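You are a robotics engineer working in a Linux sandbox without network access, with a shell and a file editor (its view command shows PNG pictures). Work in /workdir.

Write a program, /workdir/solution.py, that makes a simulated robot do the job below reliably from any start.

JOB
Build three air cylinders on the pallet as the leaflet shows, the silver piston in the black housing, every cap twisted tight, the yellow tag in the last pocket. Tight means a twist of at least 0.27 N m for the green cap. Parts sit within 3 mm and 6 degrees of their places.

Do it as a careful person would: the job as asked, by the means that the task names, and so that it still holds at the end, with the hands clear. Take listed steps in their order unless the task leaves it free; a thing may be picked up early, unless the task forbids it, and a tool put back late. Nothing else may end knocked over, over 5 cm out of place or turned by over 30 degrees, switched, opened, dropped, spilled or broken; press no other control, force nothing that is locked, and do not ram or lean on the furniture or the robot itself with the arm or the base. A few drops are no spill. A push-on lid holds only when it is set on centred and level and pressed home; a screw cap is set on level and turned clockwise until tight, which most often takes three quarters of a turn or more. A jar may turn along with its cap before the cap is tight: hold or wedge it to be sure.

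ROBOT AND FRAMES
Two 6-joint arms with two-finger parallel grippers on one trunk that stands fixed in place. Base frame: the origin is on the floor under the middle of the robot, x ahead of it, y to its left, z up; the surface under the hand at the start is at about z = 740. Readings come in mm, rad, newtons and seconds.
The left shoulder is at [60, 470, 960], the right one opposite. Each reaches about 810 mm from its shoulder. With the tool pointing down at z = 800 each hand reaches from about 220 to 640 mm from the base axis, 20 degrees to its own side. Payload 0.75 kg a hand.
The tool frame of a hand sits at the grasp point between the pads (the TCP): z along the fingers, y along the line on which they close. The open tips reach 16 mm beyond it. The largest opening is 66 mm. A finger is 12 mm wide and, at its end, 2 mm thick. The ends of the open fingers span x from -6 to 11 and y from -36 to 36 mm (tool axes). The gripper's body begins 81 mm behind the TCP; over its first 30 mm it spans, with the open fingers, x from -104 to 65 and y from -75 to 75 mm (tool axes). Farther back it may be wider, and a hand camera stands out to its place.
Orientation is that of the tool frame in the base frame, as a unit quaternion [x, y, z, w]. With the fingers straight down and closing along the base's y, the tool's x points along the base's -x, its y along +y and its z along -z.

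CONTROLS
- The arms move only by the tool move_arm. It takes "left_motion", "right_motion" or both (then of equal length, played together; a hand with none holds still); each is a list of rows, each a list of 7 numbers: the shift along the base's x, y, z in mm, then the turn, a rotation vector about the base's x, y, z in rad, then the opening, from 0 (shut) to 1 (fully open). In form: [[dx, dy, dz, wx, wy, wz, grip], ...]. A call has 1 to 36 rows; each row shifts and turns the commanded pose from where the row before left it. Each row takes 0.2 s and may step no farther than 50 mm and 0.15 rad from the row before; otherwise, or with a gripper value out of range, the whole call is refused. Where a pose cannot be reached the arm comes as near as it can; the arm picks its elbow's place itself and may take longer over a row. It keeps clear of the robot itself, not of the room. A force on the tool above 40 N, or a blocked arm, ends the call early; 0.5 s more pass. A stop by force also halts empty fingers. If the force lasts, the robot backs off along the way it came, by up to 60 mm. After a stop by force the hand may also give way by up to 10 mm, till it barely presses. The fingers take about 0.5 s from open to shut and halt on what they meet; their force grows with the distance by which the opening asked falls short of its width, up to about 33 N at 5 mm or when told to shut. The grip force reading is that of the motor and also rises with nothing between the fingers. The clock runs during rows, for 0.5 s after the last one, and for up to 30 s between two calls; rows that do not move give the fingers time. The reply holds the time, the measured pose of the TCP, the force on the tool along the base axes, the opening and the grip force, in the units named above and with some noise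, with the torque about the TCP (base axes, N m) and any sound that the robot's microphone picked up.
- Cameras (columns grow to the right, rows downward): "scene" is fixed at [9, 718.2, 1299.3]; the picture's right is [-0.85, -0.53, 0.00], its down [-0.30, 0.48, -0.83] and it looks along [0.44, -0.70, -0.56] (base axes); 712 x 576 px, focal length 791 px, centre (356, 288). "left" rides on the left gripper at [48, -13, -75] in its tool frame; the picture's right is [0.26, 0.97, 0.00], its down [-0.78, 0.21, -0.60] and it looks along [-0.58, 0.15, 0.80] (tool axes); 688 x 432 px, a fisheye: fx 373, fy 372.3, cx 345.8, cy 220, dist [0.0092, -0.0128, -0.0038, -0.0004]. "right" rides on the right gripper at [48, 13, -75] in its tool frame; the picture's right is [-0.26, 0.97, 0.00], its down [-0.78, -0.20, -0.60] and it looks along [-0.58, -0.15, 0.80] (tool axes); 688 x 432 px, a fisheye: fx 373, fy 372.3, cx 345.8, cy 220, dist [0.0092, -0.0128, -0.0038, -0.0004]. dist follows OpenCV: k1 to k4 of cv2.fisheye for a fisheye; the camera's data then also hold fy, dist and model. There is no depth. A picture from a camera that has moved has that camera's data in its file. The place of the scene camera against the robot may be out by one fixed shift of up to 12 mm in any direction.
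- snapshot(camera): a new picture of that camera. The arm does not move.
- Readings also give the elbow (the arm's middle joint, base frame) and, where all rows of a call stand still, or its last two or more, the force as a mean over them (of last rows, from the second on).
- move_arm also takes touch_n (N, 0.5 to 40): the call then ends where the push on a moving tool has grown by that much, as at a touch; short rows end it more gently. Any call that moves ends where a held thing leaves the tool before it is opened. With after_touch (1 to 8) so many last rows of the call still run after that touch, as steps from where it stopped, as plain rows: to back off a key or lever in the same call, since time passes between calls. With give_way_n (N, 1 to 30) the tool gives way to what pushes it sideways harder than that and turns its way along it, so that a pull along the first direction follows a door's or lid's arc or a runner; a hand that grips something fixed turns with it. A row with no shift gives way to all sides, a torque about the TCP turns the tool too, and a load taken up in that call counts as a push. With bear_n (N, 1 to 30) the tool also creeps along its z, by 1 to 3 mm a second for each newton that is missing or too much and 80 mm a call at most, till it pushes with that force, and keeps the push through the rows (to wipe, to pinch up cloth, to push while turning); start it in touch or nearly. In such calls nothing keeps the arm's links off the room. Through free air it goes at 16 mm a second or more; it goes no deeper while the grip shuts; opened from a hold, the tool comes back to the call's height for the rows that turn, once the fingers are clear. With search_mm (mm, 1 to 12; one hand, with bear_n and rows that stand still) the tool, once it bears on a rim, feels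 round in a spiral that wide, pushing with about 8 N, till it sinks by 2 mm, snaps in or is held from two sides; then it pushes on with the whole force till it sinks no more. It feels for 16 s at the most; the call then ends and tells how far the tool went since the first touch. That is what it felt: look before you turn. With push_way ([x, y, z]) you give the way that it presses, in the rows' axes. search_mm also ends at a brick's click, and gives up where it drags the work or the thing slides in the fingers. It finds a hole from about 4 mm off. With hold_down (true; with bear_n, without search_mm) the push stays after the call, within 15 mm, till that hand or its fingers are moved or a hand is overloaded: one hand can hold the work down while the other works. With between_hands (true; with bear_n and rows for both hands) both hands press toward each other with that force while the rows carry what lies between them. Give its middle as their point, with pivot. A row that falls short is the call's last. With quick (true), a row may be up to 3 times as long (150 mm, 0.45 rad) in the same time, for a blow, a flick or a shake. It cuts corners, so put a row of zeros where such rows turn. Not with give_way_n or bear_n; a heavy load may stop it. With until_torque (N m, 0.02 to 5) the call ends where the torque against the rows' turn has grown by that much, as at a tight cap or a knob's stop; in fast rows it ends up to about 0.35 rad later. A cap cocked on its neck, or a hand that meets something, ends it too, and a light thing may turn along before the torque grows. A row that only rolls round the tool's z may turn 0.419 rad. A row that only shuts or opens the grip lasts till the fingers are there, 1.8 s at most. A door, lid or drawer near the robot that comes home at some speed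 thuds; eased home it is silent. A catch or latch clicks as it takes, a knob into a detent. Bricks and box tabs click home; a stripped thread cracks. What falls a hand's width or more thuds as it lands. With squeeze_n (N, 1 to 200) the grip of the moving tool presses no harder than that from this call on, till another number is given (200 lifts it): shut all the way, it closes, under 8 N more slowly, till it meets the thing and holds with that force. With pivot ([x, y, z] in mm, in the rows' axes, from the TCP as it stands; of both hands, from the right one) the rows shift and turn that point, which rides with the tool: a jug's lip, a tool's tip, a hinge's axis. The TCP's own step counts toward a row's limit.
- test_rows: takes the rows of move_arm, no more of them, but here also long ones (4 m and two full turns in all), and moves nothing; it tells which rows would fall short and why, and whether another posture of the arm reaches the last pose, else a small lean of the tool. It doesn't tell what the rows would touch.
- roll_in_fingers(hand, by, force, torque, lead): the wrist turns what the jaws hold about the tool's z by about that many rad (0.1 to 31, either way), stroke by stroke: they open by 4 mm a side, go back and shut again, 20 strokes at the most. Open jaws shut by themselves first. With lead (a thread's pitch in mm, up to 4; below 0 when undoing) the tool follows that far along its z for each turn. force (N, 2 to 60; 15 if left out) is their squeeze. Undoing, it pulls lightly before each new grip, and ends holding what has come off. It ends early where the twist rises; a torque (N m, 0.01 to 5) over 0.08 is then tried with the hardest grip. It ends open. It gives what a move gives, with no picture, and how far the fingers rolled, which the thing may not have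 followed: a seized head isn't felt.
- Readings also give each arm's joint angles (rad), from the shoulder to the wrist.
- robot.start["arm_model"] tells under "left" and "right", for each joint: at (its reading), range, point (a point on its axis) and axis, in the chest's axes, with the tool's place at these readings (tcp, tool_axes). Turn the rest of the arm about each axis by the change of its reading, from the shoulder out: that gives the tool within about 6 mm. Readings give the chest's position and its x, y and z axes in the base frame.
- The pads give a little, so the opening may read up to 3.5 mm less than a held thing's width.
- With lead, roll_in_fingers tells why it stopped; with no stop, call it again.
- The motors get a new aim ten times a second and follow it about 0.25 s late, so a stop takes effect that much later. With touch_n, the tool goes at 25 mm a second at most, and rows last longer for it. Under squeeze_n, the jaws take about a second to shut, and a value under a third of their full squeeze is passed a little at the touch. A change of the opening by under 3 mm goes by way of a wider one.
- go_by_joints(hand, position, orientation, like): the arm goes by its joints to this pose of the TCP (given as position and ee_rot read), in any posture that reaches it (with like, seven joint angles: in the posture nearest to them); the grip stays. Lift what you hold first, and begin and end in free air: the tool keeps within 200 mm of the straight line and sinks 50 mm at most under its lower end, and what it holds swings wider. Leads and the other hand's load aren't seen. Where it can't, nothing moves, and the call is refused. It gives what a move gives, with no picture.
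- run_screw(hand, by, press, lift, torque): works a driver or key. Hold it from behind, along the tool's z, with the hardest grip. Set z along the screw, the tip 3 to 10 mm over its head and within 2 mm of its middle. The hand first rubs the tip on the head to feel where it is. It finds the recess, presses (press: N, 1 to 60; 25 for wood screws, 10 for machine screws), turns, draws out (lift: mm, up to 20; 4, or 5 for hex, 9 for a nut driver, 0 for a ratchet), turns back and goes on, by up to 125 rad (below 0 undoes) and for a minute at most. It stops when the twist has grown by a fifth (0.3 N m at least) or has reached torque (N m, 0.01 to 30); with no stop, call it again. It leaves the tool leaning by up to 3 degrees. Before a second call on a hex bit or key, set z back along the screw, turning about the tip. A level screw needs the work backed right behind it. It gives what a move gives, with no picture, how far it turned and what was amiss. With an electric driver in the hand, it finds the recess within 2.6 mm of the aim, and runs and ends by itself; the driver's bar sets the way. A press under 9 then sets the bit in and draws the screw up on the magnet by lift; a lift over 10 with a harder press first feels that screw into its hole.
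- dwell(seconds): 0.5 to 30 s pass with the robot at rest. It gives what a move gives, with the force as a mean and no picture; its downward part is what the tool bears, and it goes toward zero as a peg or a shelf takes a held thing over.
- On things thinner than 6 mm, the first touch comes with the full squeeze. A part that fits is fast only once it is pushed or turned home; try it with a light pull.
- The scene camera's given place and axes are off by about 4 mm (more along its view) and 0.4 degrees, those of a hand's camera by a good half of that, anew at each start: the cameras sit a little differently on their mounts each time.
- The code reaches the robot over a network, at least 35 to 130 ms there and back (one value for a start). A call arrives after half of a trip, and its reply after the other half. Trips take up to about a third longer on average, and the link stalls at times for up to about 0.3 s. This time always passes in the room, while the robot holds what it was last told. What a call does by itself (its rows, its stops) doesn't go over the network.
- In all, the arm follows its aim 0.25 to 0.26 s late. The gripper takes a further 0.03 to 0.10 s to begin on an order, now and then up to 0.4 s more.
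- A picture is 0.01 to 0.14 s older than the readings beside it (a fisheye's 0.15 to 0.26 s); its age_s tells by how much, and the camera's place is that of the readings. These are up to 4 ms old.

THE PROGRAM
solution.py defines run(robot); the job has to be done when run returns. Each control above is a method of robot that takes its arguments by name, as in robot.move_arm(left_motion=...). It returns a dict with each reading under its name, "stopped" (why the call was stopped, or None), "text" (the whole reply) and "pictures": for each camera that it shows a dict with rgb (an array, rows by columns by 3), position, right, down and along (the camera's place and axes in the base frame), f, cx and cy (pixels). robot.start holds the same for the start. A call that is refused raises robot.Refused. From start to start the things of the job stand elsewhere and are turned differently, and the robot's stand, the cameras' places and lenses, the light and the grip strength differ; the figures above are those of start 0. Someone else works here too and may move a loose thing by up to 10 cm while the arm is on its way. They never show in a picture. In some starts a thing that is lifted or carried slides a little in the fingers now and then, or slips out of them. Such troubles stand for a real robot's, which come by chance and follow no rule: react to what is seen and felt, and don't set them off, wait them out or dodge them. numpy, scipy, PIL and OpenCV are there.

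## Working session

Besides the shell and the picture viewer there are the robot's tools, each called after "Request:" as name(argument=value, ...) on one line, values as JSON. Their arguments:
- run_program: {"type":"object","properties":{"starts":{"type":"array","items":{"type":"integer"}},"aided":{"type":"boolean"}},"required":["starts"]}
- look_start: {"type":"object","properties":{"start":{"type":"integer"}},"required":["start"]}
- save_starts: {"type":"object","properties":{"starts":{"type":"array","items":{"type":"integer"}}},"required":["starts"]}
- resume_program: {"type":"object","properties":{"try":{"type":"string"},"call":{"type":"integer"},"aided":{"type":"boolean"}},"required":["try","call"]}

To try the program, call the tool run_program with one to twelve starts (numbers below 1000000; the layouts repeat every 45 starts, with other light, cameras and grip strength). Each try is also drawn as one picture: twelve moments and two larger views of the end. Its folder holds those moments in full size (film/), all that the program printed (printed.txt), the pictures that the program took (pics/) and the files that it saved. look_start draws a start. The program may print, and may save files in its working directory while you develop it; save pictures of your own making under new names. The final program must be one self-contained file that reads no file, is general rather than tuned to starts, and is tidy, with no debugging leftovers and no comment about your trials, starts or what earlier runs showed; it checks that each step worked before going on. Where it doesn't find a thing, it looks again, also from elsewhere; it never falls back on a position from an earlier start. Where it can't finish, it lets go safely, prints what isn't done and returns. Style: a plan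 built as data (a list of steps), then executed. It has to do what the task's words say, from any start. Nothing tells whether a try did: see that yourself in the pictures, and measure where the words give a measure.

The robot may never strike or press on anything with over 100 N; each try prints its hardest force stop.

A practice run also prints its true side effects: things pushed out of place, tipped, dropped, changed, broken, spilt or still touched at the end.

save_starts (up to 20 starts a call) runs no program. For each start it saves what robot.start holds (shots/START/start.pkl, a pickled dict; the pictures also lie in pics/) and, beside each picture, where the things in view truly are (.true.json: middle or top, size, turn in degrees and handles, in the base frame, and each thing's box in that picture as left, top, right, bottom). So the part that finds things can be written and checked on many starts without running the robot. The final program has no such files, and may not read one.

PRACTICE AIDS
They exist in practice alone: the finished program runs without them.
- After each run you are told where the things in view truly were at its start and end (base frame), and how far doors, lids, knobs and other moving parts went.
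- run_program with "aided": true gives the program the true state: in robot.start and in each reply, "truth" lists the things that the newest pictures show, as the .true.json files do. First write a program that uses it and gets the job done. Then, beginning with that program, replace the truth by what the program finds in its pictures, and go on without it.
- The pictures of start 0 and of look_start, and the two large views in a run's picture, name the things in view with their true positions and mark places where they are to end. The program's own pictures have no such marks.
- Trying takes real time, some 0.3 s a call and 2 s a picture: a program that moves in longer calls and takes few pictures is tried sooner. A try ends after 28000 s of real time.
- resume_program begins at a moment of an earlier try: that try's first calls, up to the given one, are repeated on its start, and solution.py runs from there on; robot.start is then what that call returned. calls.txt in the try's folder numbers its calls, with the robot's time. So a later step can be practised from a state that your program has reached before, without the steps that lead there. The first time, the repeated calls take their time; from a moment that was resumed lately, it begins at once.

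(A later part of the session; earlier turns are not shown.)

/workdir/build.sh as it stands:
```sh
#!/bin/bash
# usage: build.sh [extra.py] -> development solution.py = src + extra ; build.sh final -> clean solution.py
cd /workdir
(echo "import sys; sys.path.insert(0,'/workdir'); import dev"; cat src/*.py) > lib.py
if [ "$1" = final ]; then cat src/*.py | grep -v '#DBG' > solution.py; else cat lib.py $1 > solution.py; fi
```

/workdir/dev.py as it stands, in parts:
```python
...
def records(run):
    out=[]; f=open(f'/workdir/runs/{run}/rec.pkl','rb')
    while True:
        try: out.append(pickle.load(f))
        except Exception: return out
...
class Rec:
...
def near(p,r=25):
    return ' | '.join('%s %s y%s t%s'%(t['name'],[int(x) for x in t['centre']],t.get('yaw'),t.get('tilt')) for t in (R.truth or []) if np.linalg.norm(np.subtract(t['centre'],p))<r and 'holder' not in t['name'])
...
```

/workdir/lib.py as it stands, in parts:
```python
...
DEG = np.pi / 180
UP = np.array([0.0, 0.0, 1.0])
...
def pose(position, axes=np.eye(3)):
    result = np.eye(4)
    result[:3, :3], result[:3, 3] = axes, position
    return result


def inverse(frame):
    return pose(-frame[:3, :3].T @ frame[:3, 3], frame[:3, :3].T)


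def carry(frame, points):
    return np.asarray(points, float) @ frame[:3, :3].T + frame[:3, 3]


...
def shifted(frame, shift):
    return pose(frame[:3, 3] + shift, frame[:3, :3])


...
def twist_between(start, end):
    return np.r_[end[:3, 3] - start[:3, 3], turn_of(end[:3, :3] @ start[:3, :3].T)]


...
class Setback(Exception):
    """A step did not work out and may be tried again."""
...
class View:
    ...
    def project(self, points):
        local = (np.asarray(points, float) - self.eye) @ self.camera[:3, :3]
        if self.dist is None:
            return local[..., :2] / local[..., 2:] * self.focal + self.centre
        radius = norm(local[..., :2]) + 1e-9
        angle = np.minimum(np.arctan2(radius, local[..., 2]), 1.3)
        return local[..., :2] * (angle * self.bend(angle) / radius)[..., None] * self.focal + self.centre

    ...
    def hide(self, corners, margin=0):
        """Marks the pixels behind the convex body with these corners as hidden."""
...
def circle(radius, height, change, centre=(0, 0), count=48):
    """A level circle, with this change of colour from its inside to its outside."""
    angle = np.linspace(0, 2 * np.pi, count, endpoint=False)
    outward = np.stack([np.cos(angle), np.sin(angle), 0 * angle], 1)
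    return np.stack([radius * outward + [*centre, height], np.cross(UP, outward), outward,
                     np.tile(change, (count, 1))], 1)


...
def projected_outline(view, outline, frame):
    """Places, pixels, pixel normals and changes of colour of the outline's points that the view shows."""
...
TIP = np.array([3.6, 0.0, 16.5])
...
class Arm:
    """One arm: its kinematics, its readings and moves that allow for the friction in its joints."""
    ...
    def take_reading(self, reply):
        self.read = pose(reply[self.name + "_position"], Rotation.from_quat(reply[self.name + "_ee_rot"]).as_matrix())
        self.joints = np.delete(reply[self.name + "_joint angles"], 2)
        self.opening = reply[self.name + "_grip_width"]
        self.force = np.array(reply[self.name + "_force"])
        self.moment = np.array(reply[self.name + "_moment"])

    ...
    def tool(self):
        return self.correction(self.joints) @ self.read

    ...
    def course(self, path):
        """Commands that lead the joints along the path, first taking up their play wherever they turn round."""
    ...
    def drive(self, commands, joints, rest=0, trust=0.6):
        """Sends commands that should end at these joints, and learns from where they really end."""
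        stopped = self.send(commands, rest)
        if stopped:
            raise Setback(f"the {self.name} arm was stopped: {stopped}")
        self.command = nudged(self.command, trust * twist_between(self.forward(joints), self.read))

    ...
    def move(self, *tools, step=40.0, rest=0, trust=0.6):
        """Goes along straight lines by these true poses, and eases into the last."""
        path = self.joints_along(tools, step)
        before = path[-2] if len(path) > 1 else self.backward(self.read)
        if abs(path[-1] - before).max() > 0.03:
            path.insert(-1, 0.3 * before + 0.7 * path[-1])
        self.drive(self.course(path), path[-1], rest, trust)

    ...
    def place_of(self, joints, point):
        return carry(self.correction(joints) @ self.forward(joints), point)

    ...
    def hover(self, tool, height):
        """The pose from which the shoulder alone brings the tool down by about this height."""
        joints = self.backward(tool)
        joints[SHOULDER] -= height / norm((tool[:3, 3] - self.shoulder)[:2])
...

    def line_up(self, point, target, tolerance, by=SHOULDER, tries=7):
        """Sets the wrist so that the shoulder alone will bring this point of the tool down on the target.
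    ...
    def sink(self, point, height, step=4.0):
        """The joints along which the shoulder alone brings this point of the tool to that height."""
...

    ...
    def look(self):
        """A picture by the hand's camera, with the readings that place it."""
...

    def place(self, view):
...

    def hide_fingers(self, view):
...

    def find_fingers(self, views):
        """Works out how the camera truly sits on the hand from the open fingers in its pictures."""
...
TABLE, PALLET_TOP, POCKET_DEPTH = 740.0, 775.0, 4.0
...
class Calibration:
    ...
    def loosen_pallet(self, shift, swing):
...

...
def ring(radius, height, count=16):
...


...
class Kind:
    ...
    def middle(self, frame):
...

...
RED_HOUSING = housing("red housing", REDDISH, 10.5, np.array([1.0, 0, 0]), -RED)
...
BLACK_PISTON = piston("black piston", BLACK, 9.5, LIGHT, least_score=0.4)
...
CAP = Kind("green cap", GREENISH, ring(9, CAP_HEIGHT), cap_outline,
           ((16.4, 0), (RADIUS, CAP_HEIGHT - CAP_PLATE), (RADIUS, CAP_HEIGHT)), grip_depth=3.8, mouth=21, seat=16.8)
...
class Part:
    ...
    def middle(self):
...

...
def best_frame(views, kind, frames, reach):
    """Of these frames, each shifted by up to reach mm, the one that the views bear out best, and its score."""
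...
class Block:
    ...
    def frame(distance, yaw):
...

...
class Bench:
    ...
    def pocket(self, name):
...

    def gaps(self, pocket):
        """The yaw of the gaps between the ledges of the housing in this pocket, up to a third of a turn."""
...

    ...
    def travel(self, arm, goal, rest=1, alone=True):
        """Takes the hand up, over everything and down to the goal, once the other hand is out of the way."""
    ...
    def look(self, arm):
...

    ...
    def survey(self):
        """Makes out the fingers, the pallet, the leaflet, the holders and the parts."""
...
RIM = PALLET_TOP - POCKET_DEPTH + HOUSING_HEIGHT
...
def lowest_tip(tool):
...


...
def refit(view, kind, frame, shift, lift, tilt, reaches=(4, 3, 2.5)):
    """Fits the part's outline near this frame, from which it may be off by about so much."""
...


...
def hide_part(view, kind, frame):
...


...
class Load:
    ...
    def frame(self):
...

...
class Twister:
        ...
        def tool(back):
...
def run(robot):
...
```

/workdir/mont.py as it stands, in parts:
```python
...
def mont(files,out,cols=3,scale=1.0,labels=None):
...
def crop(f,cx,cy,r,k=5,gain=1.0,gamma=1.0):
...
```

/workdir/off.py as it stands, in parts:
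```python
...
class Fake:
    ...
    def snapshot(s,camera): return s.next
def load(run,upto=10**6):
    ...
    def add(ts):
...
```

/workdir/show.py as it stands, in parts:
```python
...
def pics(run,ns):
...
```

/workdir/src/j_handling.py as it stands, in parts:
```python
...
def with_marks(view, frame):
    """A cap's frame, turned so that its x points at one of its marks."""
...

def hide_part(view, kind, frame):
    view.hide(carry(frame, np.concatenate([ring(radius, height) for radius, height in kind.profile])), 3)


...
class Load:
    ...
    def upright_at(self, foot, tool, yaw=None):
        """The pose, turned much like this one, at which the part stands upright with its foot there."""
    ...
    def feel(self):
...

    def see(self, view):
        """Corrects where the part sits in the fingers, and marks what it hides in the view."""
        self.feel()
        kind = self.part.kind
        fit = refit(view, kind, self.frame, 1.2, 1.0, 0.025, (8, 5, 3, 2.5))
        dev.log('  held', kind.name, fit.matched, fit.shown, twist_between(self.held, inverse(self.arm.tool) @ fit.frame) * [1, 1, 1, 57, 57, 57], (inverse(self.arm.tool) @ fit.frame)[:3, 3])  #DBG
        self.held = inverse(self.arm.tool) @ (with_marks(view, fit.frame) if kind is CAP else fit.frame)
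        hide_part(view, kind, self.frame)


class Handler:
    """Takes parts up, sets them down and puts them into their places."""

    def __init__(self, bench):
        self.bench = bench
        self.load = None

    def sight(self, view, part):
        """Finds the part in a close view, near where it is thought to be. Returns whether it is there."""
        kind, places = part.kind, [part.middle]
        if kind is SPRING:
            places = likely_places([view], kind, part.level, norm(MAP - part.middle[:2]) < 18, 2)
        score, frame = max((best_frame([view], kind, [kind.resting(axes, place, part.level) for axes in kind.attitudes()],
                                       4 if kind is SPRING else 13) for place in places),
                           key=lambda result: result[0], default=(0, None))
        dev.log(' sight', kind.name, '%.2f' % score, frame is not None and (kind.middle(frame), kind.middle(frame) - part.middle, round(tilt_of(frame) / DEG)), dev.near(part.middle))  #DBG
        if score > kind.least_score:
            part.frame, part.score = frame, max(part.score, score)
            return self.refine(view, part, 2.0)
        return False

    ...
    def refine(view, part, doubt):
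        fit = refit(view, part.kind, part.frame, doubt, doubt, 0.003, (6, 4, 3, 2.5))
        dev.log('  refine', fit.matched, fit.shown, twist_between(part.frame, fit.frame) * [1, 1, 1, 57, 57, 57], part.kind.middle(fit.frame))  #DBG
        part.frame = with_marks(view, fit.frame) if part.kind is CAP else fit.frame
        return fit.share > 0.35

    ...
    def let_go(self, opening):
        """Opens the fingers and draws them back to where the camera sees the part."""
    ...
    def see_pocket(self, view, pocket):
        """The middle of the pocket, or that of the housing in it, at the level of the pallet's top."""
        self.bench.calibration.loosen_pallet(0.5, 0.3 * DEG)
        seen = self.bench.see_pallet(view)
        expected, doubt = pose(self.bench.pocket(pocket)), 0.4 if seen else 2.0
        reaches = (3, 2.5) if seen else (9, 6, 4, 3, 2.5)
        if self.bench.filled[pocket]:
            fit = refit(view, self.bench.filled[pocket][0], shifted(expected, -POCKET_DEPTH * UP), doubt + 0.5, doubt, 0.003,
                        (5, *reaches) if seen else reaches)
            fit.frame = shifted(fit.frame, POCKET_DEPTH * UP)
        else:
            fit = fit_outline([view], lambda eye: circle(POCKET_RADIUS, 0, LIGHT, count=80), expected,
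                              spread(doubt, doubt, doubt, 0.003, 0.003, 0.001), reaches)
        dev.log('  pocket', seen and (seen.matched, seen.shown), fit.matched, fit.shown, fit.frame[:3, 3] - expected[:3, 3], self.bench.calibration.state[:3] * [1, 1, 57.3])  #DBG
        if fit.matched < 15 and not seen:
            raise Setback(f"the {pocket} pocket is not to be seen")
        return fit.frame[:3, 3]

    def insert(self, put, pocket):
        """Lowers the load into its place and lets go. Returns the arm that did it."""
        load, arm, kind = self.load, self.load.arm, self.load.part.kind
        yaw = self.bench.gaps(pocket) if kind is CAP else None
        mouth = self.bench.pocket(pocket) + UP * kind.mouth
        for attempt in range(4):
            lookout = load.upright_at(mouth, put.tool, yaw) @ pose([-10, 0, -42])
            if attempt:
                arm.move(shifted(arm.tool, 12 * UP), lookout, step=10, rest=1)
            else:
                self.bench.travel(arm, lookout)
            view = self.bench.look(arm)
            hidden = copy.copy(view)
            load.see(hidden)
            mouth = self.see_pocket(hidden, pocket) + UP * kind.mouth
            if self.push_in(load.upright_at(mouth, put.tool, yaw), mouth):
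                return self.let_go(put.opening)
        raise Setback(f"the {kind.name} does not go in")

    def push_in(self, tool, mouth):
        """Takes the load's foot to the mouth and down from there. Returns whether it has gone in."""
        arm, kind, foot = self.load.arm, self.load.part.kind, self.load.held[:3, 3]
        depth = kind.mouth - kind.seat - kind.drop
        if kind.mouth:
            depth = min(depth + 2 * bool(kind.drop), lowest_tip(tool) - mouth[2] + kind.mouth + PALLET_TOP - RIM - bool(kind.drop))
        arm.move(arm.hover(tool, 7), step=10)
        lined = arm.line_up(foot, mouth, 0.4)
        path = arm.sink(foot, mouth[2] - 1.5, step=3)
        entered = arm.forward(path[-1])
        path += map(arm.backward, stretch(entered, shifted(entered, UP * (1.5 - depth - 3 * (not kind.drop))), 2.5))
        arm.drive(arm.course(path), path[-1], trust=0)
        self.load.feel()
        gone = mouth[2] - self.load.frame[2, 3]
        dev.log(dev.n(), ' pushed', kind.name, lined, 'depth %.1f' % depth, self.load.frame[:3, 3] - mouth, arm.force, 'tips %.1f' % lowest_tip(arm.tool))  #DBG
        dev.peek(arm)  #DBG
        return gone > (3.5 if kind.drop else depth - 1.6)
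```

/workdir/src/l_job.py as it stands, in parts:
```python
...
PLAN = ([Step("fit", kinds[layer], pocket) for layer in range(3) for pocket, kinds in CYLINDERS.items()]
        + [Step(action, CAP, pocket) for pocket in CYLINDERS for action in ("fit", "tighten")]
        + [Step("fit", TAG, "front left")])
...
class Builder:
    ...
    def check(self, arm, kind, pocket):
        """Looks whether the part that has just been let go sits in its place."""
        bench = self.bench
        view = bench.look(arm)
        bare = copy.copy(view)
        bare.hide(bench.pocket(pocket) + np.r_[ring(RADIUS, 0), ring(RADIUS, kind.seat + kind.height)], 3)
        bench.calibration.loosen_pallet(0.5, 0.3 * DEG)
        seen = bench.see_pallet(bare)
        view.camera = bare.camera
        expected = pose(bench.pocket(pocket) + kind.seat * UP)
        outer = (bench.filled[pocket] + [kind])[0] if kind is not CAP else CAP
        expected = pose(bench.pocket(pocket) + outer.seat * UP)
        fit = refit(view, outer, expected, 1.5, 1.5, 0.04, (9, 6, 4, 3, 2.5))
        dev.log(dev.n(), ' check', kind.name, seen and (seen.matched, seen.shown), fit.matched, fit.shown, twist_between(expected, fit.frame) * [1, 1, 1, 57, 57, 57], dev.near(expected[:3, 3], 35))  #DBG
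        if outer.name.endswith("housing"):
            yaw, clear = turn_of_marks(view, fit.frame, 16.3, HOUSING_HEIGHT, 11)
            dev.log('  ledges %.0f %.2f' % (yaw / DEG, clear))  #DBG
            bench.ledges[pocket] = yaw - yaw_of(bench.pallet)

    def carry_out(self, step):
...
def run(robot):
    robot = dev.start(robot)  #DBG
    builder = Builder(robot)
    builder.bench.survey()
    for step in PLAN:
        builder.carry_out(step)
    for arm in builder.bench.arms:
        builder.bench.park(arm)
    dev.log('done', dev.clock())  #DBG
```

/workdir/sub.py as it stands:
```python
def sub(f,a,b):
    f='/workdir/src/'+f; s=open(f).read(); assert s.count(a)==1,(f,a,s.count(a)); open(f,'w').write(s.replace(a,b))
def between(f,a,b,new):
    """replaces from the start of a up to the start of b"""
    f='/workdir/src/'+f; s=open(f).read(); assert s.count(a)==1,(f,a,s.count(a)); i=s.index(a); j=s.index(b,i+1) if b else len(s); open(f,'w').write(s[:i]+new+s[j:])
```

```bash
cd /workdir; cut -c1-230 runs/029_start11/log.txt | tail -n +20; grep -A30 "black piston (back" runs/029_start2/log.txt | cut -c1-200
```

```text
31 plan red housing 0.3 left [ -15.    0. -165.    0.] None
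 sight red housing 0.74 (array([326.19,  -8.2 , 752.5 ]), array([-0.81, -1.62,  0.  ]), 0) red housing [329, -8, 752] y13.0 t0
  refine 177 194 [ 0.67  0.64 -1.32 -0.01  0.   -0.  ] [326.85  -7.55 751.18]
  refine 146 194 [ 0.2  -0.13  0.29 -0.03 -0.05  0.  ] [327.05  -7.68 751.47]
39  pick error [-0.3  -0.31  0.06] opening 54.0
40  shut 38.7 [ 3.49 -0.05 31.46]
  held red housing 100 162 [ 0.18  0.11 -0.56  0.19  0.22  0.  ] [ 3.67  0.06 30.9 ]
  pocket (54, 94) 42 48 [ 0.26 -0.31  0.19] [427.68  11.31 270.13]
46  pushed red housing True depth 4.0 [-0.61  0.2  -3.94] [-0.2 -1.   2.5] tips 785.5
53  check red housing (58, 109) 156 194 [-0.66  0.26 -0.76 -0.33 -0.22  0.  ] red housing [465, 70, 783] y-138.0 t0
  ledges 2 1.12
===== fit the black housing (back right pocket) call 53 sim 110 real 176
53 plan black housing 0.8 right [ -0. -10. 180. -10.] None
 sight black housing 0.73 (array([227.07, -62.07, 752.5 ]), array([0., 0., 0.]), 0) black housing [229, -65, 752] y-88.0 t0
  refine 154 180 [ 0.1  -0.36 -0.59 -0.03 -0.03 -0.  ] [227.17 -62.42 751.91]
  refine 114 194 [-0.06  0.44 -0.19 -0.03 -0.04  0.  ] [227.1  -61.97 751.73]
62  pick error [-0.77  1.2   0.28] opening 57.0
63  shut 38.8 [-0.91 -0.1  30.5 ]
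  held black housing 93 163 [-0.17 -0.22  0.75 -0.1   0.98 -0.02] [-1.08 -0.32 31.25]
  pocket (56, 56) 50 50 [-0.07  0.01  0.22] [428.11  11.53 270.13]
74  pushed black housing True depth 4.0 [-0.93 -0.45 -5.45] [-8.3 -8.9  4. ] tips 784.2
81  check black housing (71, 72) 131 194 [ 0.1  -0.53 -0.22 -0.54 -3.87  0.  ] black housing [464, -50, 783] y93.0 t0
  ledges 112 1.18
===== fit the silver housing (front right pocket) call 81 sim 157 real 236
81 plan silver housing 0.7 right [180.   0. 180.   0.] None
 sight silver housing 0.68 (array([262.12,  60.86, 752.5 ]), array([-1.62,  0.81,  0.  ]), 0) silver housing [265, 58, 752] y-74.0 t0
  refine 123 158 [ 0.06 -0.47 -0.02  0.   -0.01  0.  ] [262.18  60.39 752.48]
  refine 89 156 [0.18 0.33 0.58 0.01 0.   0.  ] [262.36  60.72 753.06]
88  pick error [0.61 1.53 2.84] opening 55.9
91  pick error [-0.31  0.5   0.86]
92  shut 38.6 [ 3.99  0.03 31.36]
  held silver housing 85 140 [-0.11 -0.2   0.06  0.23 -0.   -0.  ] [ 3.88 -0.17 31.42]
  pocket (99, 100) 46 46 [0.03 0.08 0.22] [428.18  12.19 270.15]
99  pushed silver housing True depth 4.0 [ 0.78  1.11 -3.61] [ 3.1  5.6 10.4] tips 786.4
106  check silver housing (70, 70) 113 158 [ 0.88 -0.03  0.39 -0.91 -0.83  0.  ] silver housing [395, -49, 783] y-73.0 t0
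  ledges 68 1.03
===== fit the black piston (back left pocket) call 106 sim 189 real 277
106 plan black piston 4.5 right [120.  30.  60.  30.] None
 sight black piston 0.76 (array([ 385.84, -198.58,  750.5 ]), array([ 0.  , -0.81,  0.  ]), 0) black piston [387, -200, 750] y124.0 t0
  refine 39 46 [-0.62  0.86 -0.03 -0.01 -0.   -0.  ] [ 385.22 -197.71  750.47]
  refine 36 49 [ 0.1  -0.19  0.17 -0.    0.01 -0.  ] [ 385.32 -197.91  750.64]
113  pick error [0.68 0.24 1.2 ] opening 22.2
114  shut 6.2 [14.67  0.01 29.8 ]
  held black piston 34 34 [-0.26 -0.29 -0.09  0.39 -0.17 -0.23] [14.42 -0.27 29.72]
  pocket None 136 155 [ 0.67  1.75 -0.59] [428.21  12.42 270.18]
126  pushed black piston False depth 11.3 [2.81 2.92 1.62] [-5.1 -8.1  9.2] tips 809.2
  held black piston 33 33 [ 0.07  0.1  -0.12 -0.09  0.09  0.05] [14.49 -0.17 29.59]
  pocket None 153 167 [ 0.39  1.38 -0.57] [428.21  12.42 270.18]
134  pushed black piston True depth 11.2 [0.92 2.73 1.21] [ -9.3 -11.9  12.9] tips 808.8
  held black piston 33 33 [ 0.05  0.18 -0.15 -0.33  0.3   0.2 ] [14.54  0.   29.44]
  pocket None 144 159 [ 2.02  2.34 -0.5 ] [428.21  12.42 270.18]
140  pushed black piston True depth 11.1 [2.32 3.87 1.37] [ -5.9 -10.1  11.4] tips 808.9
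  held black piston 33 33 [ 0.04 -0.12 -0.03  0.07  0.09 -0.04] [14.58 -0.12 29.41]
  pocket None 148 164 [ 2.26  2.28 -0.6 ] [428.21  12.42 270.18]
148  pushed black piston True depth 11.1 [2.67 3.52 1.29] [-2.4 -2.4 10.8] tips 808.7
===== fit the black piston (back left pocket) call 113 sim 200 real 295
113 plan black piston 0.9 left [-75.   0. -75.   0.] None
 sight black piston 0.76 (array([265.87, 103.87, 750.5 ]), array([ 0.  , -2.44,  0.  ]), 0) black piston [266, 108, 750] y-23.0 t0
  refine 33 36 [-0.09  0.43  1.6  -0.   -0.    0.  ] [265.77 104.3  752.1 ]
  refine 30 37 [-0.04 -0.3   0.2  -0.   -0.    0.  ] [265.74 104.   752.29]
121  pick error [-0.24 -0.65  0.04] opening 18.0
122  shut 6.5 [ 4.07  0.07 30.54]
  held black piston 18 21 [ 0.3  -0.02  0.02  0.07 -0.01  0.  ] [ 4.37  0.04 30.56]
  pocket None 138 157 [ 0.52 -0.92 -0.35] [422.95  13.56 341.4 ]
128  pushed black piston True depth 10.9 [ 1.49 -2.37  1.84] [-3.4  3.8 18. ] tips 809.4
  held black piston 16 21 [ 0.02  0.01  0.01  0.08 -0.03  0.  ] [ 4.39  0.05 30.57]
  pocket None 135 157 [ 0.84 -0.78 -0.73] [422.95  13.56 341.4 ]
135  pushed black piston True depth 11.0 [ 2.05 -2.73  2.52] [ 0.6 -0.9 18.7] tips 809.7
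  held black piston 19 21 [ 0.01 -0.02 -0.09  0.06  0.01  0.  ] [ 4.4   0.03 30.48]
  pocket None 134 156 [ 0.38 -1.22  0.36] [422.95  13.56 341.4 ]
141  pushed black piston True depth 10.9 [ 2.03 -1.21  1.26] [-7.3  9.1 17.9] tips 809.5
  held black piston 19 21 [ 0.06 -0.05 -0.2   0.11  0.04  0.  ] [ 4.46 -0.02 30.28]
  pocket None 149 172 [ 0.74 -0.52 -0.23] [422.95  13.56 341.4 ]
147  pushed black piston True depth 10.7 [ 2.02 -2.15  2.  ] [-4.3  4.7 19.6] tips 809.4
```

```bash
cd /workdir; python - <<'E'
import dev
from show import *
for run in('029_start11','029_start2'):
    R=dev.records(run); print([i for i,r in enumerate(R) if r[0]=='snapshot' and i>105])
P=pics('029_start11',[117,127,135])+pics('029_start2',[125,129,136])
mont([crop(p,340,135,110,2,1.15,0.75) for l,p in P],'v/a.png',3,1,[l for l,p in P]); print(len(P))
E
```

```text
[106, 108, 110, 117, 127, 129, 135, 137, 141, 143, 149]
[107, 113, 115, 117, 125, 129, 131, 136, 138, 142, 144, 148]
6
```

View /workdir/v/a.png

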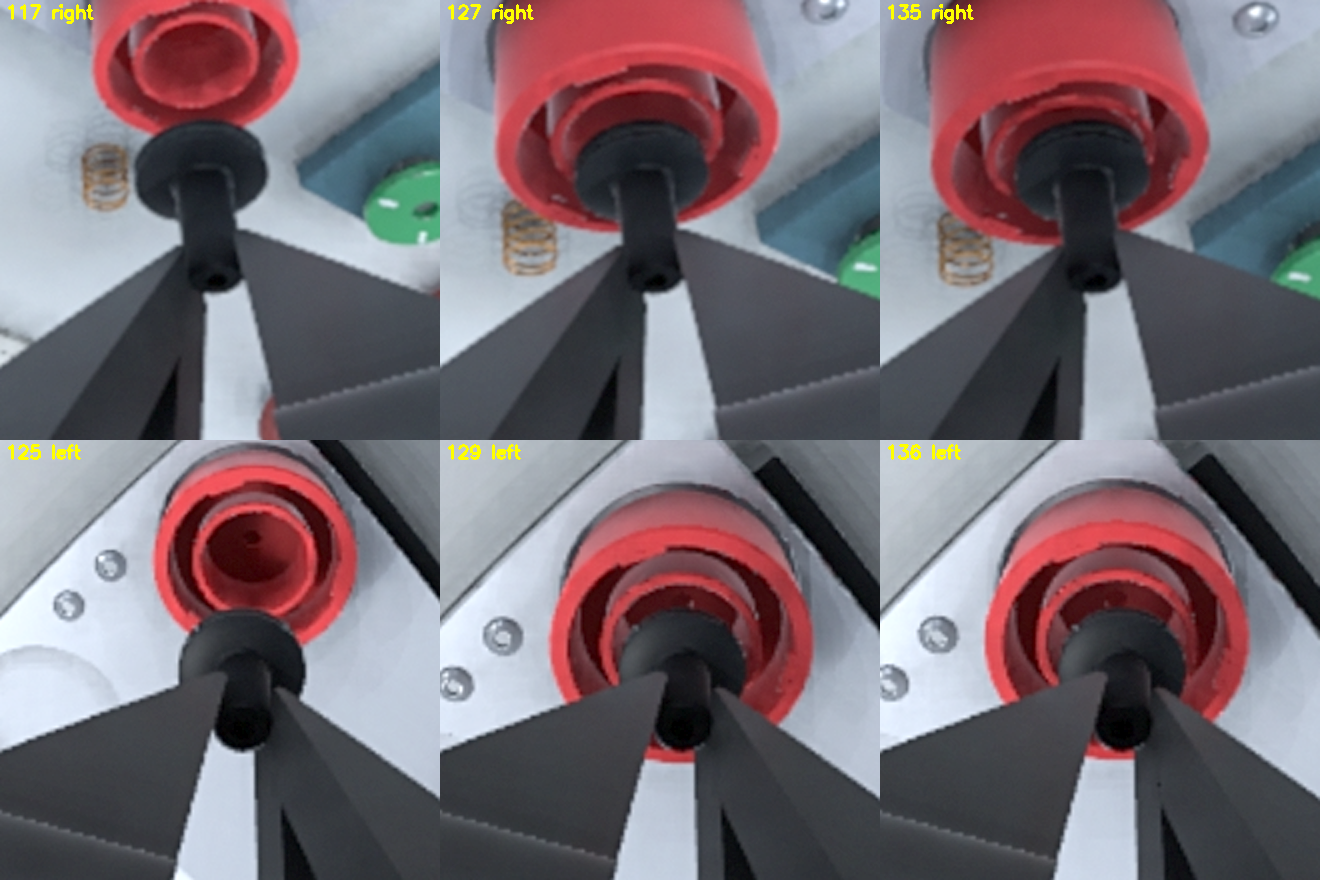

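```bash
cd /workdir; cat > rp.py <<'E'
"""rp.py: replays a recorded try offline through the current program; hooks get called on the way"""
import lib, dev, sys, numpy as np
from lib import *
from mont import *
def replay(run,upto=10**6,quiet=True):
    out=[]
    dev.log=(lambda *a: None) if quiet else print
    def start(robot): dev.R=dev.Rec(None,(run,upto),save=False); return dev.R
    dev.start=start
    try: lib.run(None)
    except dev.End: pass
def draw(v,kind,frame,r=45,k=4,im=None,c=None,colour=(0,255,0)):
    c=v.project(kind.middle(frame)).astype(int) if c is None else c
    im=crop(v.rgb[...,::-1].copy(),*c,r,k,1.15,0.75) if im is None else im
    for p in projected_outline(v,kind.outline(carry(inverse(frame),v.eye)),frame)[1]:
        cv2.circle(im,tuple(np.int32(((p-c+r+0.5)*k-0.5)*16)),14,colour,-1,cv2.LINE_AA,4)
    return im
E
cat >> dev.py <<'E'
def keep(tag,view,**k):
    """saves a view with its context for offline work"""
    import copy
    v=copy.copy(view); d={a:getattr(v,a) for a in('camera','focal','centre','dist')}; d['rgb']=cv2.imencode('.png',v.rgb)[1]; d['free']=np.packbits(v.free)
    d['tool']=v.camera@np.linalg.inv(v.arm.mount); d['arm']=v.arm.name
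    with open('kept.pkl','ab') as f: pickle.dump((tag,R.n,d,k,R.truth),f)
E
cat > t3.py <<'E'
from off import load
from rp import *
ims=[]
for run,ns,held in(('029_start11',[117,127,135,141,149],[14.5,-.2,29.6]),('029_start2',[125,129,136,142,148],[4.4,0,30.5])):
    L,R,V,T=load(run)
    for a in(L,R): a.find_fingers([v for v in V[:10] if v.arm is a])
    for v in V:
        if v.n in ns:
            a=v.arm; a.place(v); a.hide_fingers(v); tool=v.camera@inverse(a.mount)
            P=pose(carry(tool,held)); f=refit(v,BLACK_PISTON,P,3,3,0.03,(6,4,3,2.5))
            w=copy.copy(v); hide_part(w,BLACK_PISTON,f.frame)
            if v.n==ns[0]: H=pose(carry(tool,np.add(held,[10,0,42]))-23*UP)
            else: H=shifted(P,-23*UP)
            H=best_frame([w],RED_HOUSING,[H],10)[1]
            h=refit(w,RED_HOUSING,H,3,3,0.05,(9,6,4,3,2.5))
            print(v.n,carry(inverse(tool),f.frame[:3,3]),f.matched,f.shown,np.sqrt(np.diag(f.covariance))[:3],'in housing',carry(inverse(h.frame),f.frame[:3,3])-23*UP,h.matched,h.shown,np.sqrt(np.diag(h.covariance))[:3])
            if v.n in ns[:2]:
                c=v.project(f.frame[:3,3]).astype(int)-[0,20]; ims.append(draw(w,RED_HOUSING,h.frame,80,4,draw(v,BLACK_PISTON,f.frame,80,4,c=c),c,(255,255,0)))
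mont(ims,'v/a.png',2)
E
python t3.py
```

```text
117 [14.46 -0.25 29.61] 33 33 [0.36 0.4  0.44] in housing [ -9.05 -13.53  40.99] 134 153 [0.26 0.28 0.29]
127 [14.4  -0.32 31.15] 33 33 [0.43 0.47 0.5 ] in housing [3.3  3.44 0.08] 96 134 [0.18 0.2  0.16]
135 [14.2  -0.23 31.5 ] 28 33 [0.45 0.51 0.56] in housing [ 0.6   2.6  -0.33] 100 138 [0.15 0.17 0.16]
141 [14.31 -0.23 31.35] 32 33 [0.43 0.47 0.52] in housing [ 3.15  4.27 -0.2 ] 101 134 [0.16 0.17 0.16]
149 [14.46 -0.25 31.01] 31 33 [0.43 0.49 0.53] in housing [3.22 3.63 0.09] 100 134 [0.15 0.18 0.15]
125 [ 4.26  0.03 30.51] 18 21 [0.21 0.26 1.11] in housing [-0.59 -6.73 40.44] 134 157 [0.16 0.16 0.34]
129 [ 4.43 -0.14 30.37] 10 21 [0.44 0.47 1.93] in housing [ 0.91 -2.18  1.28] 96 122 [0.12 0.1  0.35]
136 [ 4.47 -0.07 30.28] 11 21 [0.37 0.38 1.58] in housing [ 1.81 -2.37  1.6 ] 97 124 [0.12 0.1  0.32]
142 [ 4.49 -0.05 30.09] 13 21 [0.42 0.4  1.67] in housing [ 1.46 -1.57  1.73] 94 122 [0.12 0.1  0.35]
148 [ 4.38 -0.17 30.08] 12 21 [0.42 0.44 1.81] in housing [ 1.63 -1.73  2.04] 93 122 [0.12 0.11 0.33]
```

View /workdir/v/a.png

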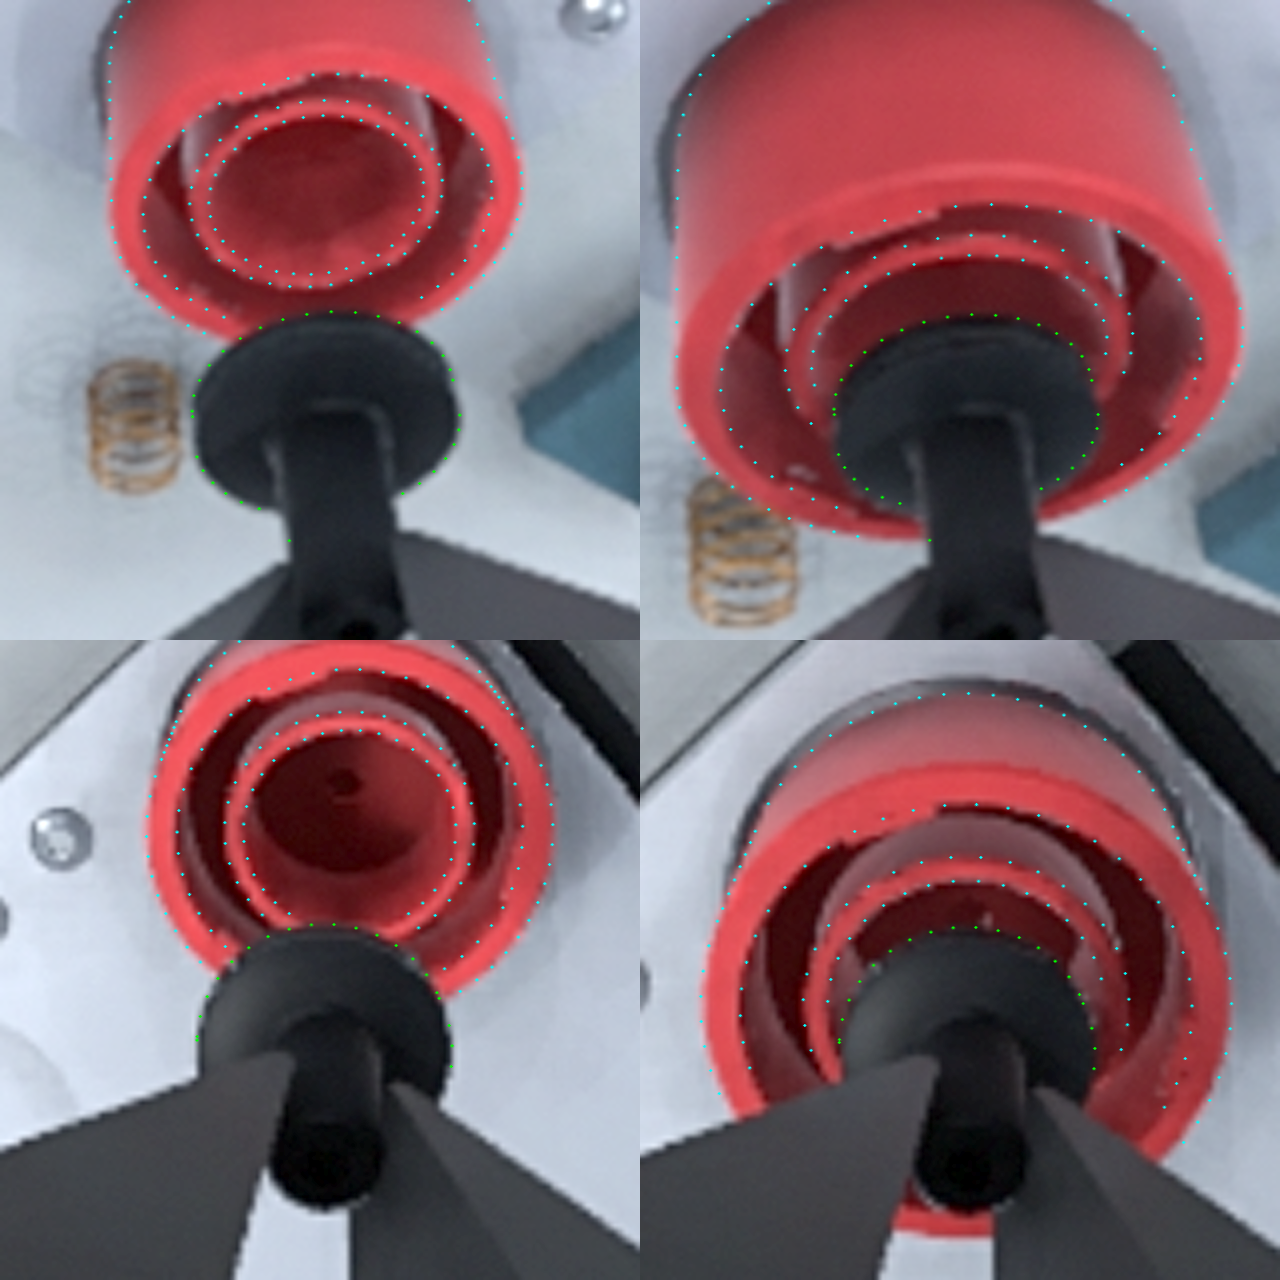

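```bash
cd /workdir; cat > exp.py <<'E'
def run(robot):
    robot=dev.start(robot); L,R=Arm(robot,'left'),Arm(robot,'right'); L.other,R.other=R,L
    a=min((L,R),key=lambda a:a.read[2,3]); p0=carry(a.read,TIP)
    def st(w): dev.log(w,carry(a.read,TIP)-p0,a.force,a.opening,robot.last['time'],robot.last['stopped'],robot.last['text'][:0])
    st('start'); 
    r=robot.move_arm(**{a.name+'_motion':[[0,0,5,0,0,0,0],[0,0,4,0,0,0,0]]}); a.take_reading(r); st('eased')
    r=robot.move_arm(**{a.name+'_motion':[[0,0,0,0,0,0,0]]*3},bear_n=3,search_mm=5,push_way=[0,0,-1]); a.take_reading(r); st('search'); dev.log(r['text'])
    robot.snapshot(camera=a.name); dev.log(dev.near(carry(a.read,TIP),40))
    r=robot.move_arm(**{a.name+'_motion':[[0,0,0,0,0,0,0]]*1}); a.take_reading(r); st('after')
    r=robot.move_arm(**{a.name+'_motion':[[0,0,5,0,0,0,0]]*2}); a.take_reading(r); st('up')
    robot.snapshot(camera=a.name); dev.log(dev.near(carry(a.read,TIP),40))
E
./build.sh exp.py; sed -n 120,130p runs/029_start11/calls.txt | cut -c1-120
```

```text
120 212.7 s move_arm
121 214.4 s move_arm
122 216.2 s move_arm
123 217.9 s move_arm
124 219.7 s move_arm
125 221.5 s move_arm
126 223.4 s move_arm
127 223.5 s snapshot
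128 225.7 s move_arm
129 225.7 s snapshot
130 227.7 s move_arm
```

Request:
resume_program(try="029_start11", call=127, aided=true)

```text
start 11: the program crashed; ended at 223 s after 0 calls; force stops 0; side effects: ac piston0 is still touched; picture: runs/030_start11/film.png
truly, at the start (base frame, mm): assembly pallet middle [430.0, 10.0, 757.0], turned -90.0 degrees; red housing middle [329.0, -8.0, 752.0], turned 13.0 degrees; black piston middle [387.0, -200.0, 750.0], turned 124.0 degrees; bronze spring middle [541.0, 112.0, 748.0], turned 105.0 degrees; black housing middle [229.0, -65.0, 752.0], turned -88.0 degrees; silver piston middle [456.0, -130.0, 764.0], turned 48.0 degrees; bronze spring middle [562.0, -35.0, 748.0], turned 103.0 degrees; silver housing middle [265.0, 58.0, 752.0], turned -74.0 degrees; black piston middle [525.0, -48.0, 750.0], turned -96.0 degrees; bronze spring middle [306.0, 112.0, 748.0], turned 174.0 degrees; yellow data tag middle [253.0, 171.0, 749.0], turned -92.0 degrees; green cap middle [329.0, 176.0, 765.0], turned -86.0 degrees; green cap middle [401.0, 181.0, 765.0], turned -86.0 degrees; green cap middle [473.0, 187.0, 765.0], turned -86.0 degrees; cap holder middle [401.0, 181.0, 752.0], turned -86.0 degrees; red t-shirt middle [483.0, 368.0, 764.0]
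truly, at the end (base frame, mm): assembly pallet middle [430.0, 10.0, 757.0], turned -90.0 degrees; red housing middle [466.0, 70.0, 783.0], turned -138.0 degrees; black piston middle [467.0, 74.0, 804.0], turned 62.0 degrees; bronze spring middle [541.0, 112.0, 748.0], turned 105.0 degrees; black housing middle [465.0, -50.0, 783.0], turned 93.0 degrees; silver piston middle [456.0, -130.0, 764.0], turned 48.0 degrees; bronze spring middle [562.0, -35.0, 748.0], turned 103.0 degrees; silver housing middle [396.0, -50.0, 783.0], turned -74.0 degrees; black piston middle [525.0, -48.0, 750.0], turned -96.0 degrees; bronze spring middle [306.0, 112.0, 748.0], turned 174.0 degrees; yellow data tag middle [253.0, 171.0, 749.0], turned -92.0 degrees; green cap middle [329.0, 176.0, 765.0], turned -86.0 degrees; green cap middle [401.0, 181.0, 765.0], turned -86.0 degrees; green cap middle [473.0, 187.0, 765.0], turned -86.0 degrees; cap holder middle [401.0, 181.0, 752.0], turned -86.0 degrees; piston holder middle [406.0, -139.0, 750.0], turned -92.0 degrees
Traceback (most recent call last):
  File "solution.py", line 1968, in run
    robot=dev.start(robot); L,R=Arm(robot,'left'),Arm(robot,'right'); L.other,R.other=R,L
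                                ~~~^^^^^^^^^^^^^^
  File "solution.py", line 400, in __init__
    self.mount = inverse(self.read) @ View(robot.start["pictures"][name]).camera
                                           ~~~~~~~~~~~~~~~~~~~~~~~^^^^^^
KeyError: 'left'
```

```bash
cd /workdir; python - <<'E'
s=open('exp.py').read()
s=s.replace("    a=min(","    robot.n=len(robot.old)-1; robot.last=robot.old[-2][2]; L.take_reading(robot.last); R.take_reading(robot.last)\n    a=min(").replace(",robot.last['text'][:0]","")
open('exp.py','w').write(s)
E
echo "029_start11 127" > replay.txt; ./build.sh exp.py
```

```text
(no output)
```

Request:
resume_program(try="029_start11", call=127, aided=true)

```text
start 11: the program ran to its end; ended at 235 s after 6 calls; force stops 0; side effects: ac piston0 is still touched; picture: runs/031_start11/film.png
truly, at the start (base frame, mm): assembly pallet middle [430.0, 10.0, 757.0], turned -90.0 degrees; red housing middle [329.0, -8.0, 752.0], turned 13.0 degrees; black piston middle [387.0, -200.0, 750.0], turned 124.0 degrees; bronze spring middle [541.0, 112.0, 748.0], turned 105.0 degrees; black housing middle [229.0, -65.0, 752.0], turned -88.0 degrees; silver piston middle [456.0, -130.0, 764.0], turned 48.0 degrees; bronze spring middle [562.0, -35.0, 748.0], turned 103.0 degrees; silver housing middle [265.0, 58.0, 752.0], turned -74.0 degrees; black piston middle [525.0, -48.0, 750.0], turned -96.0 degrees; bronze spring middle [306.0, 112.0, 748.0], turned 174.0 degrees; yellow data tag middle [253.0, 171.0, 749.0], turned -92.0 degrees; green cap middle [329.0, 176.0, 765.0], turned -86.0 degrees; green cap middle [401.0, 181.0, 765.0], turned -86.0 degrees; green cap middle [473.0, 187.0, 765.0], turned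 -86.0 degrees; cap holder middle [401.0, 181.0, 752.0], turned -86.0 degrees; red t-shirt middle [483.0, 368.0, 764.0]
truly, at the end (base frame, mm): assembly pallet middle [433.0, 14.0, 757.0], turned -90.0 degrees; red housing middle [468.0, 72.0, 784.0], turned -138.0 degrees; black piston middle [467.0, 71.0, 786.0], turned 60.0 degrees; bronze spring middle [541.0, 112.0, 748.0], turned 105.0 degrees; black housing middle [467.0, -46.0, 783.0], turned 93.0 degrees; bronze spring middle [562.0, -35.0, 748.0], turned 103.0 degrees; black piston middle [525.0, -48.0, 750.0], turned -96.0 degrees; bronze spring middle [306.0, 112.0, 748.0], turned 174.0 degrees; yellow data tag middle [253.0, 171.0, 749.0], turned -92.0 degrees; green cap middle [329.0, 176.0, 765.0], turned -86.0 degrees; green cap middle [401.0, 181.0, 765.0], turned -86.0 degrees; green cap middle [473.0, 187.0, 765.0], turned -86.0 degrees; cap holder middle [401.0, 181.0, 752.0], turned -86.0 degrees; piston holder middle [406.0, -139.0, 750.0], turned -92.0 degrees; leaflet middle [740.0, 48.0, 873.0], turned -95.0 degrees; red t-shirt middle [483.0, 368.0, 764.0]
```

```bash
cd /workdir; cut -c1-400 runs/031_start11/log.txt | grep -v "^left\|^chest"
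```

```text
start [0. 0. 0.] [-5.1 -8.1  9.2] 6.2 223.4 None
eased [-0.85  0.61  0.3 ] [-1.6 -1.7  3.1] 6.3 224.4 None
search [ -0.67  -2.84 -18.6 ] [ 8.5 11.2  0. ] 6.3 233.6 stopped in row 3 (right hand): it sank and bears again, or is held from two sides; the commanded pose is now the measured one
time: 233.6
right_position: [461.8, 74.6, 807.2]
right_ee_rot: [-0.472, 0.841, 0.125, 0.233]
right_force: [8.5, 11.2, 0.0]
right_mean force: [0.11, 0.35, 6.1]
right_moment: [-0.29, 0.08, 0.04]
right_grip_width: 6.3
right_finger_force: 33.3
right_joint angles: [0.923, 1.026, 0.0, 0.833, 0.061, 0.749, -0.133]
right_elbow: [233.4, -239.7, 1064.0]
right joints allow a turn about the tool's z of: [3.142, -2.793]
the right tool went since the first touch: [0.4, -3.2, -18.7]
stopped in row 3 (right hand): it sank and bears again, or is held from two sides; the commanded pose is now the measured one
red housing [469, 73, 783] y-138.0 t0 | black piston [468, 72, 786] y60.0 t12
after [ -0.66  -2.79 -18.59] [8.  9.5 0.2] 6.3 234.4 None
up [ -1.57  -4.23 -18.54] [10.  12.7 -4.4] 6.3 235.4 None
red housing [468, 72, 784] y-138.0 t0 | black piston [467, 71, 786] y60.0 t11
```

```bash
cd /workdir; rm replay.txt; python - <<'E'
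from sub import *
between('j_handling.py','    def see(self, view):','class Handler','''    def see(self, view, rests_on=None):
        """Corrects where the part sits in the fingers. A small part's distance is best told by what it rests on."""
        self.feel()
        kind, frame = self.part.kind, self.frame
        if rests_on is not None:
            ray = frame[:3, 3] - view.eye
            frame = shifted(frame, ray / ray[2] * np.clip(rests_on - frame[2, 3], -2.5, 2.5))
        dev.keep('held', view, kind=kind.name, frame=frame)  #DBG
        fit = refit(view, kind, frame, 1.2, 0.2 if kind.drop else 1.0, 0.025, (8, 5, 3, 2.5))
        dev.log('  held', kind.name, fit.matched, fit.shown, twist_between(self.held, inverse(self.arm.tool) @ fit.frame) * [1, 1, 1, 57, 57, 57], (inverse(self.arm.tool) @ fit.frame)[:3, 3])  #DBG
        self.held = inverse(self.arm.tool) @ (with_marks(view, fit.frame) if kind is CAP else fit.frame)


''')
sub('j_handling.py','''def hide_part(view, kind, frame):
    view.hide(carry(frame, np.concatenate([ring(radius, height) for radius, height in kind.profile])), 3)
''','''def without(view, kind, frame):
    """The view with what this part covers marked as hidden."""
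    view = copy.copy(view)
    view.hide(carry(frame, np.concatenate([ring(radius, height) for radius, height in kind.profile])), 4)
    return view
''')
sub('j_handling.py','fit = refit(view, part.kind, part.frame, doubt, doubt, 0.003, (6, 4, 3, 2.5))','fit = refit(view, part.kind, part.frame, doubt, 0.2 if part.kind.drop else doubt, 0.003, (6, 4, 3, 2.5))')
sub('j_handling.py','''        kind, places = part.kind, [part.middle]
''','''        kind, places = part.kind, [part.middle]
        dev.keep('sight', view, kind=kind.name, frame=part.frame, level=part.level)  #DBG
''')
between('j_handling.py','    def insert(self',None,'''    def insert(self, put, pocket):
        """Lowers the load into its place and lets go. Returns the arm that did it."""
        load, arm, kind = self.load, self.load.arm, self.load.part.kind
        yaw = self.bench.gaps(pocket) if kind is CAP else None
        mouth = self.bench.pocket(pocket) + UP * kind.mouth
        for attempt in range(6):
            lookout = load.upright_at(mouth, put.tool, yaw) @ pose([-10, 0, -42])
            touching = attempt > 0 and kind.drop > 0
            if attempt == 0:
                self.bench.travel(arm, lookout)
            elif not touching:
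                arm.move(shifted(arm.tool, 12 * UP), lookout, step=10, rest=1)
            view = self.bench.look(arm)
            bare = without(view, kind, load.frame)
            mouth = self.see_pocket(bare, pocket) + UP * kind.mouth
            view.camera = bare.camera
            load.see(view, mouth[2] if touching else None)
            if self.push_in(load.upright_at(mouth, put.tool, yaw), mouth):
                return self.let_go(put.opening)
        raise Setback(f"the {kind.name} does not go in")

    def push_in(self, tool, mouth):
        """Takes the load's foot to the mouth and down from there. Returns whether it has gone in."""
        load, arm, kind, foot = self.load, self.load.arm, self.load.part.kind, self.load.held[:3, 3]
        rim = mouth[2] - kind.mouth + RIM - PALLET_TOP
        depth = kind.mouth - kind.seat
        if kind.mouth:
            depth = min(depth, lowest_tip(tool) - rim - 1.5 * bool(kind.drop))
        if load.frame[2, 3] < mouth[2] + 3:
            arm.move(shifted(arm.tool, 8 * UP), step=4, trust=0)
        arm.move(arm.hover(tool, 8), step=10)
        lined = arm.line_up(foot, mouth + 0.8 * UP, 0.4)
        dev.log('  lined', lined, (lambda q: arm.place_of(q, foot) - mouth)(arm.sink(foot, mouth[2])[-1]))  #DBG
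        path = arm.sink(foot, mouth[2] - 4, step=3)
        arm.drive(arm.course(path), path[-1], trust=0)
        dev.log('  sunk', load.frame[:3, 3] - mouth, arm.force)  #DBG
        end = shifted(arm.tool, mouth - load.frame[:3, 3] - UP * (depth + 2.5 * (not kind.drop)))
        if kind.drop or mouth[2] - load.frame[2, 3] < depth:
            arm.move(pose([*arm.tool[:2, 3], end[2, 3]], arm.tool[:3, :3]) if kind.drop else end, step=2.5, trust=0)
        load.feel()
        gone = mouth[2] - load.frame[2, 3]
        dev.log(dev.n(), ' pushed', kind.name, 'depth %.1f' % depth, load.frame[:3, 3] - mouth, arm.force, 'tips %.1f' % (lowest_tip(arm.tool) - rim))  #DBG
        if kind.drop and gone > 4 and lowest_tip(arm.tool) < rim - 1:
            arm.move(shifted(arm.tool, UP * (rim + 1 - lowest_tip(arm.tool))), step=2, trust=0)
        return gone > (4 if kind.drop else depth - 1.6)
''')
sub('j_handling.py','''        self.bench.calibration.loosen_pallet(0.5, 0.3 * DEG)
''','''        self.bench.calibration.loosen_pallet(0.5, 0.3 * DEG)
        dev.keep('pocket', view, pocket=pocket, pallet=self.bench.pallet, filled={k: [x.name for x in v] for k, v in self.bench.filled.items()})  #DBG
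''')
sub('l_job.py','''        expected = pose(bench.pocket(pocket) + kind.seat * UP)
''','')
sub('l_job.py','''        if outer.name.endswith''','''        dev.keep('check', view, kind=kind.name, outer=outer.name, expected=expected, frame=fit.frame)  #DBG
        if outer.name.endswith''')
sub('l_job.py','''    builder.bench.survey()
    for step in PLAN:
        builder.carry_out(step)
''','''    try:
        builder.bench.survey()
        for step in PLAN:
            builder.carry_out(step)
    except Setback as reason:
        print("not done:", reason)
        dev.log('GAVE UP', reason)  #DBG
        return
''')
E
./build.sh; python -c "import lib"
```

```text
(no output)
```

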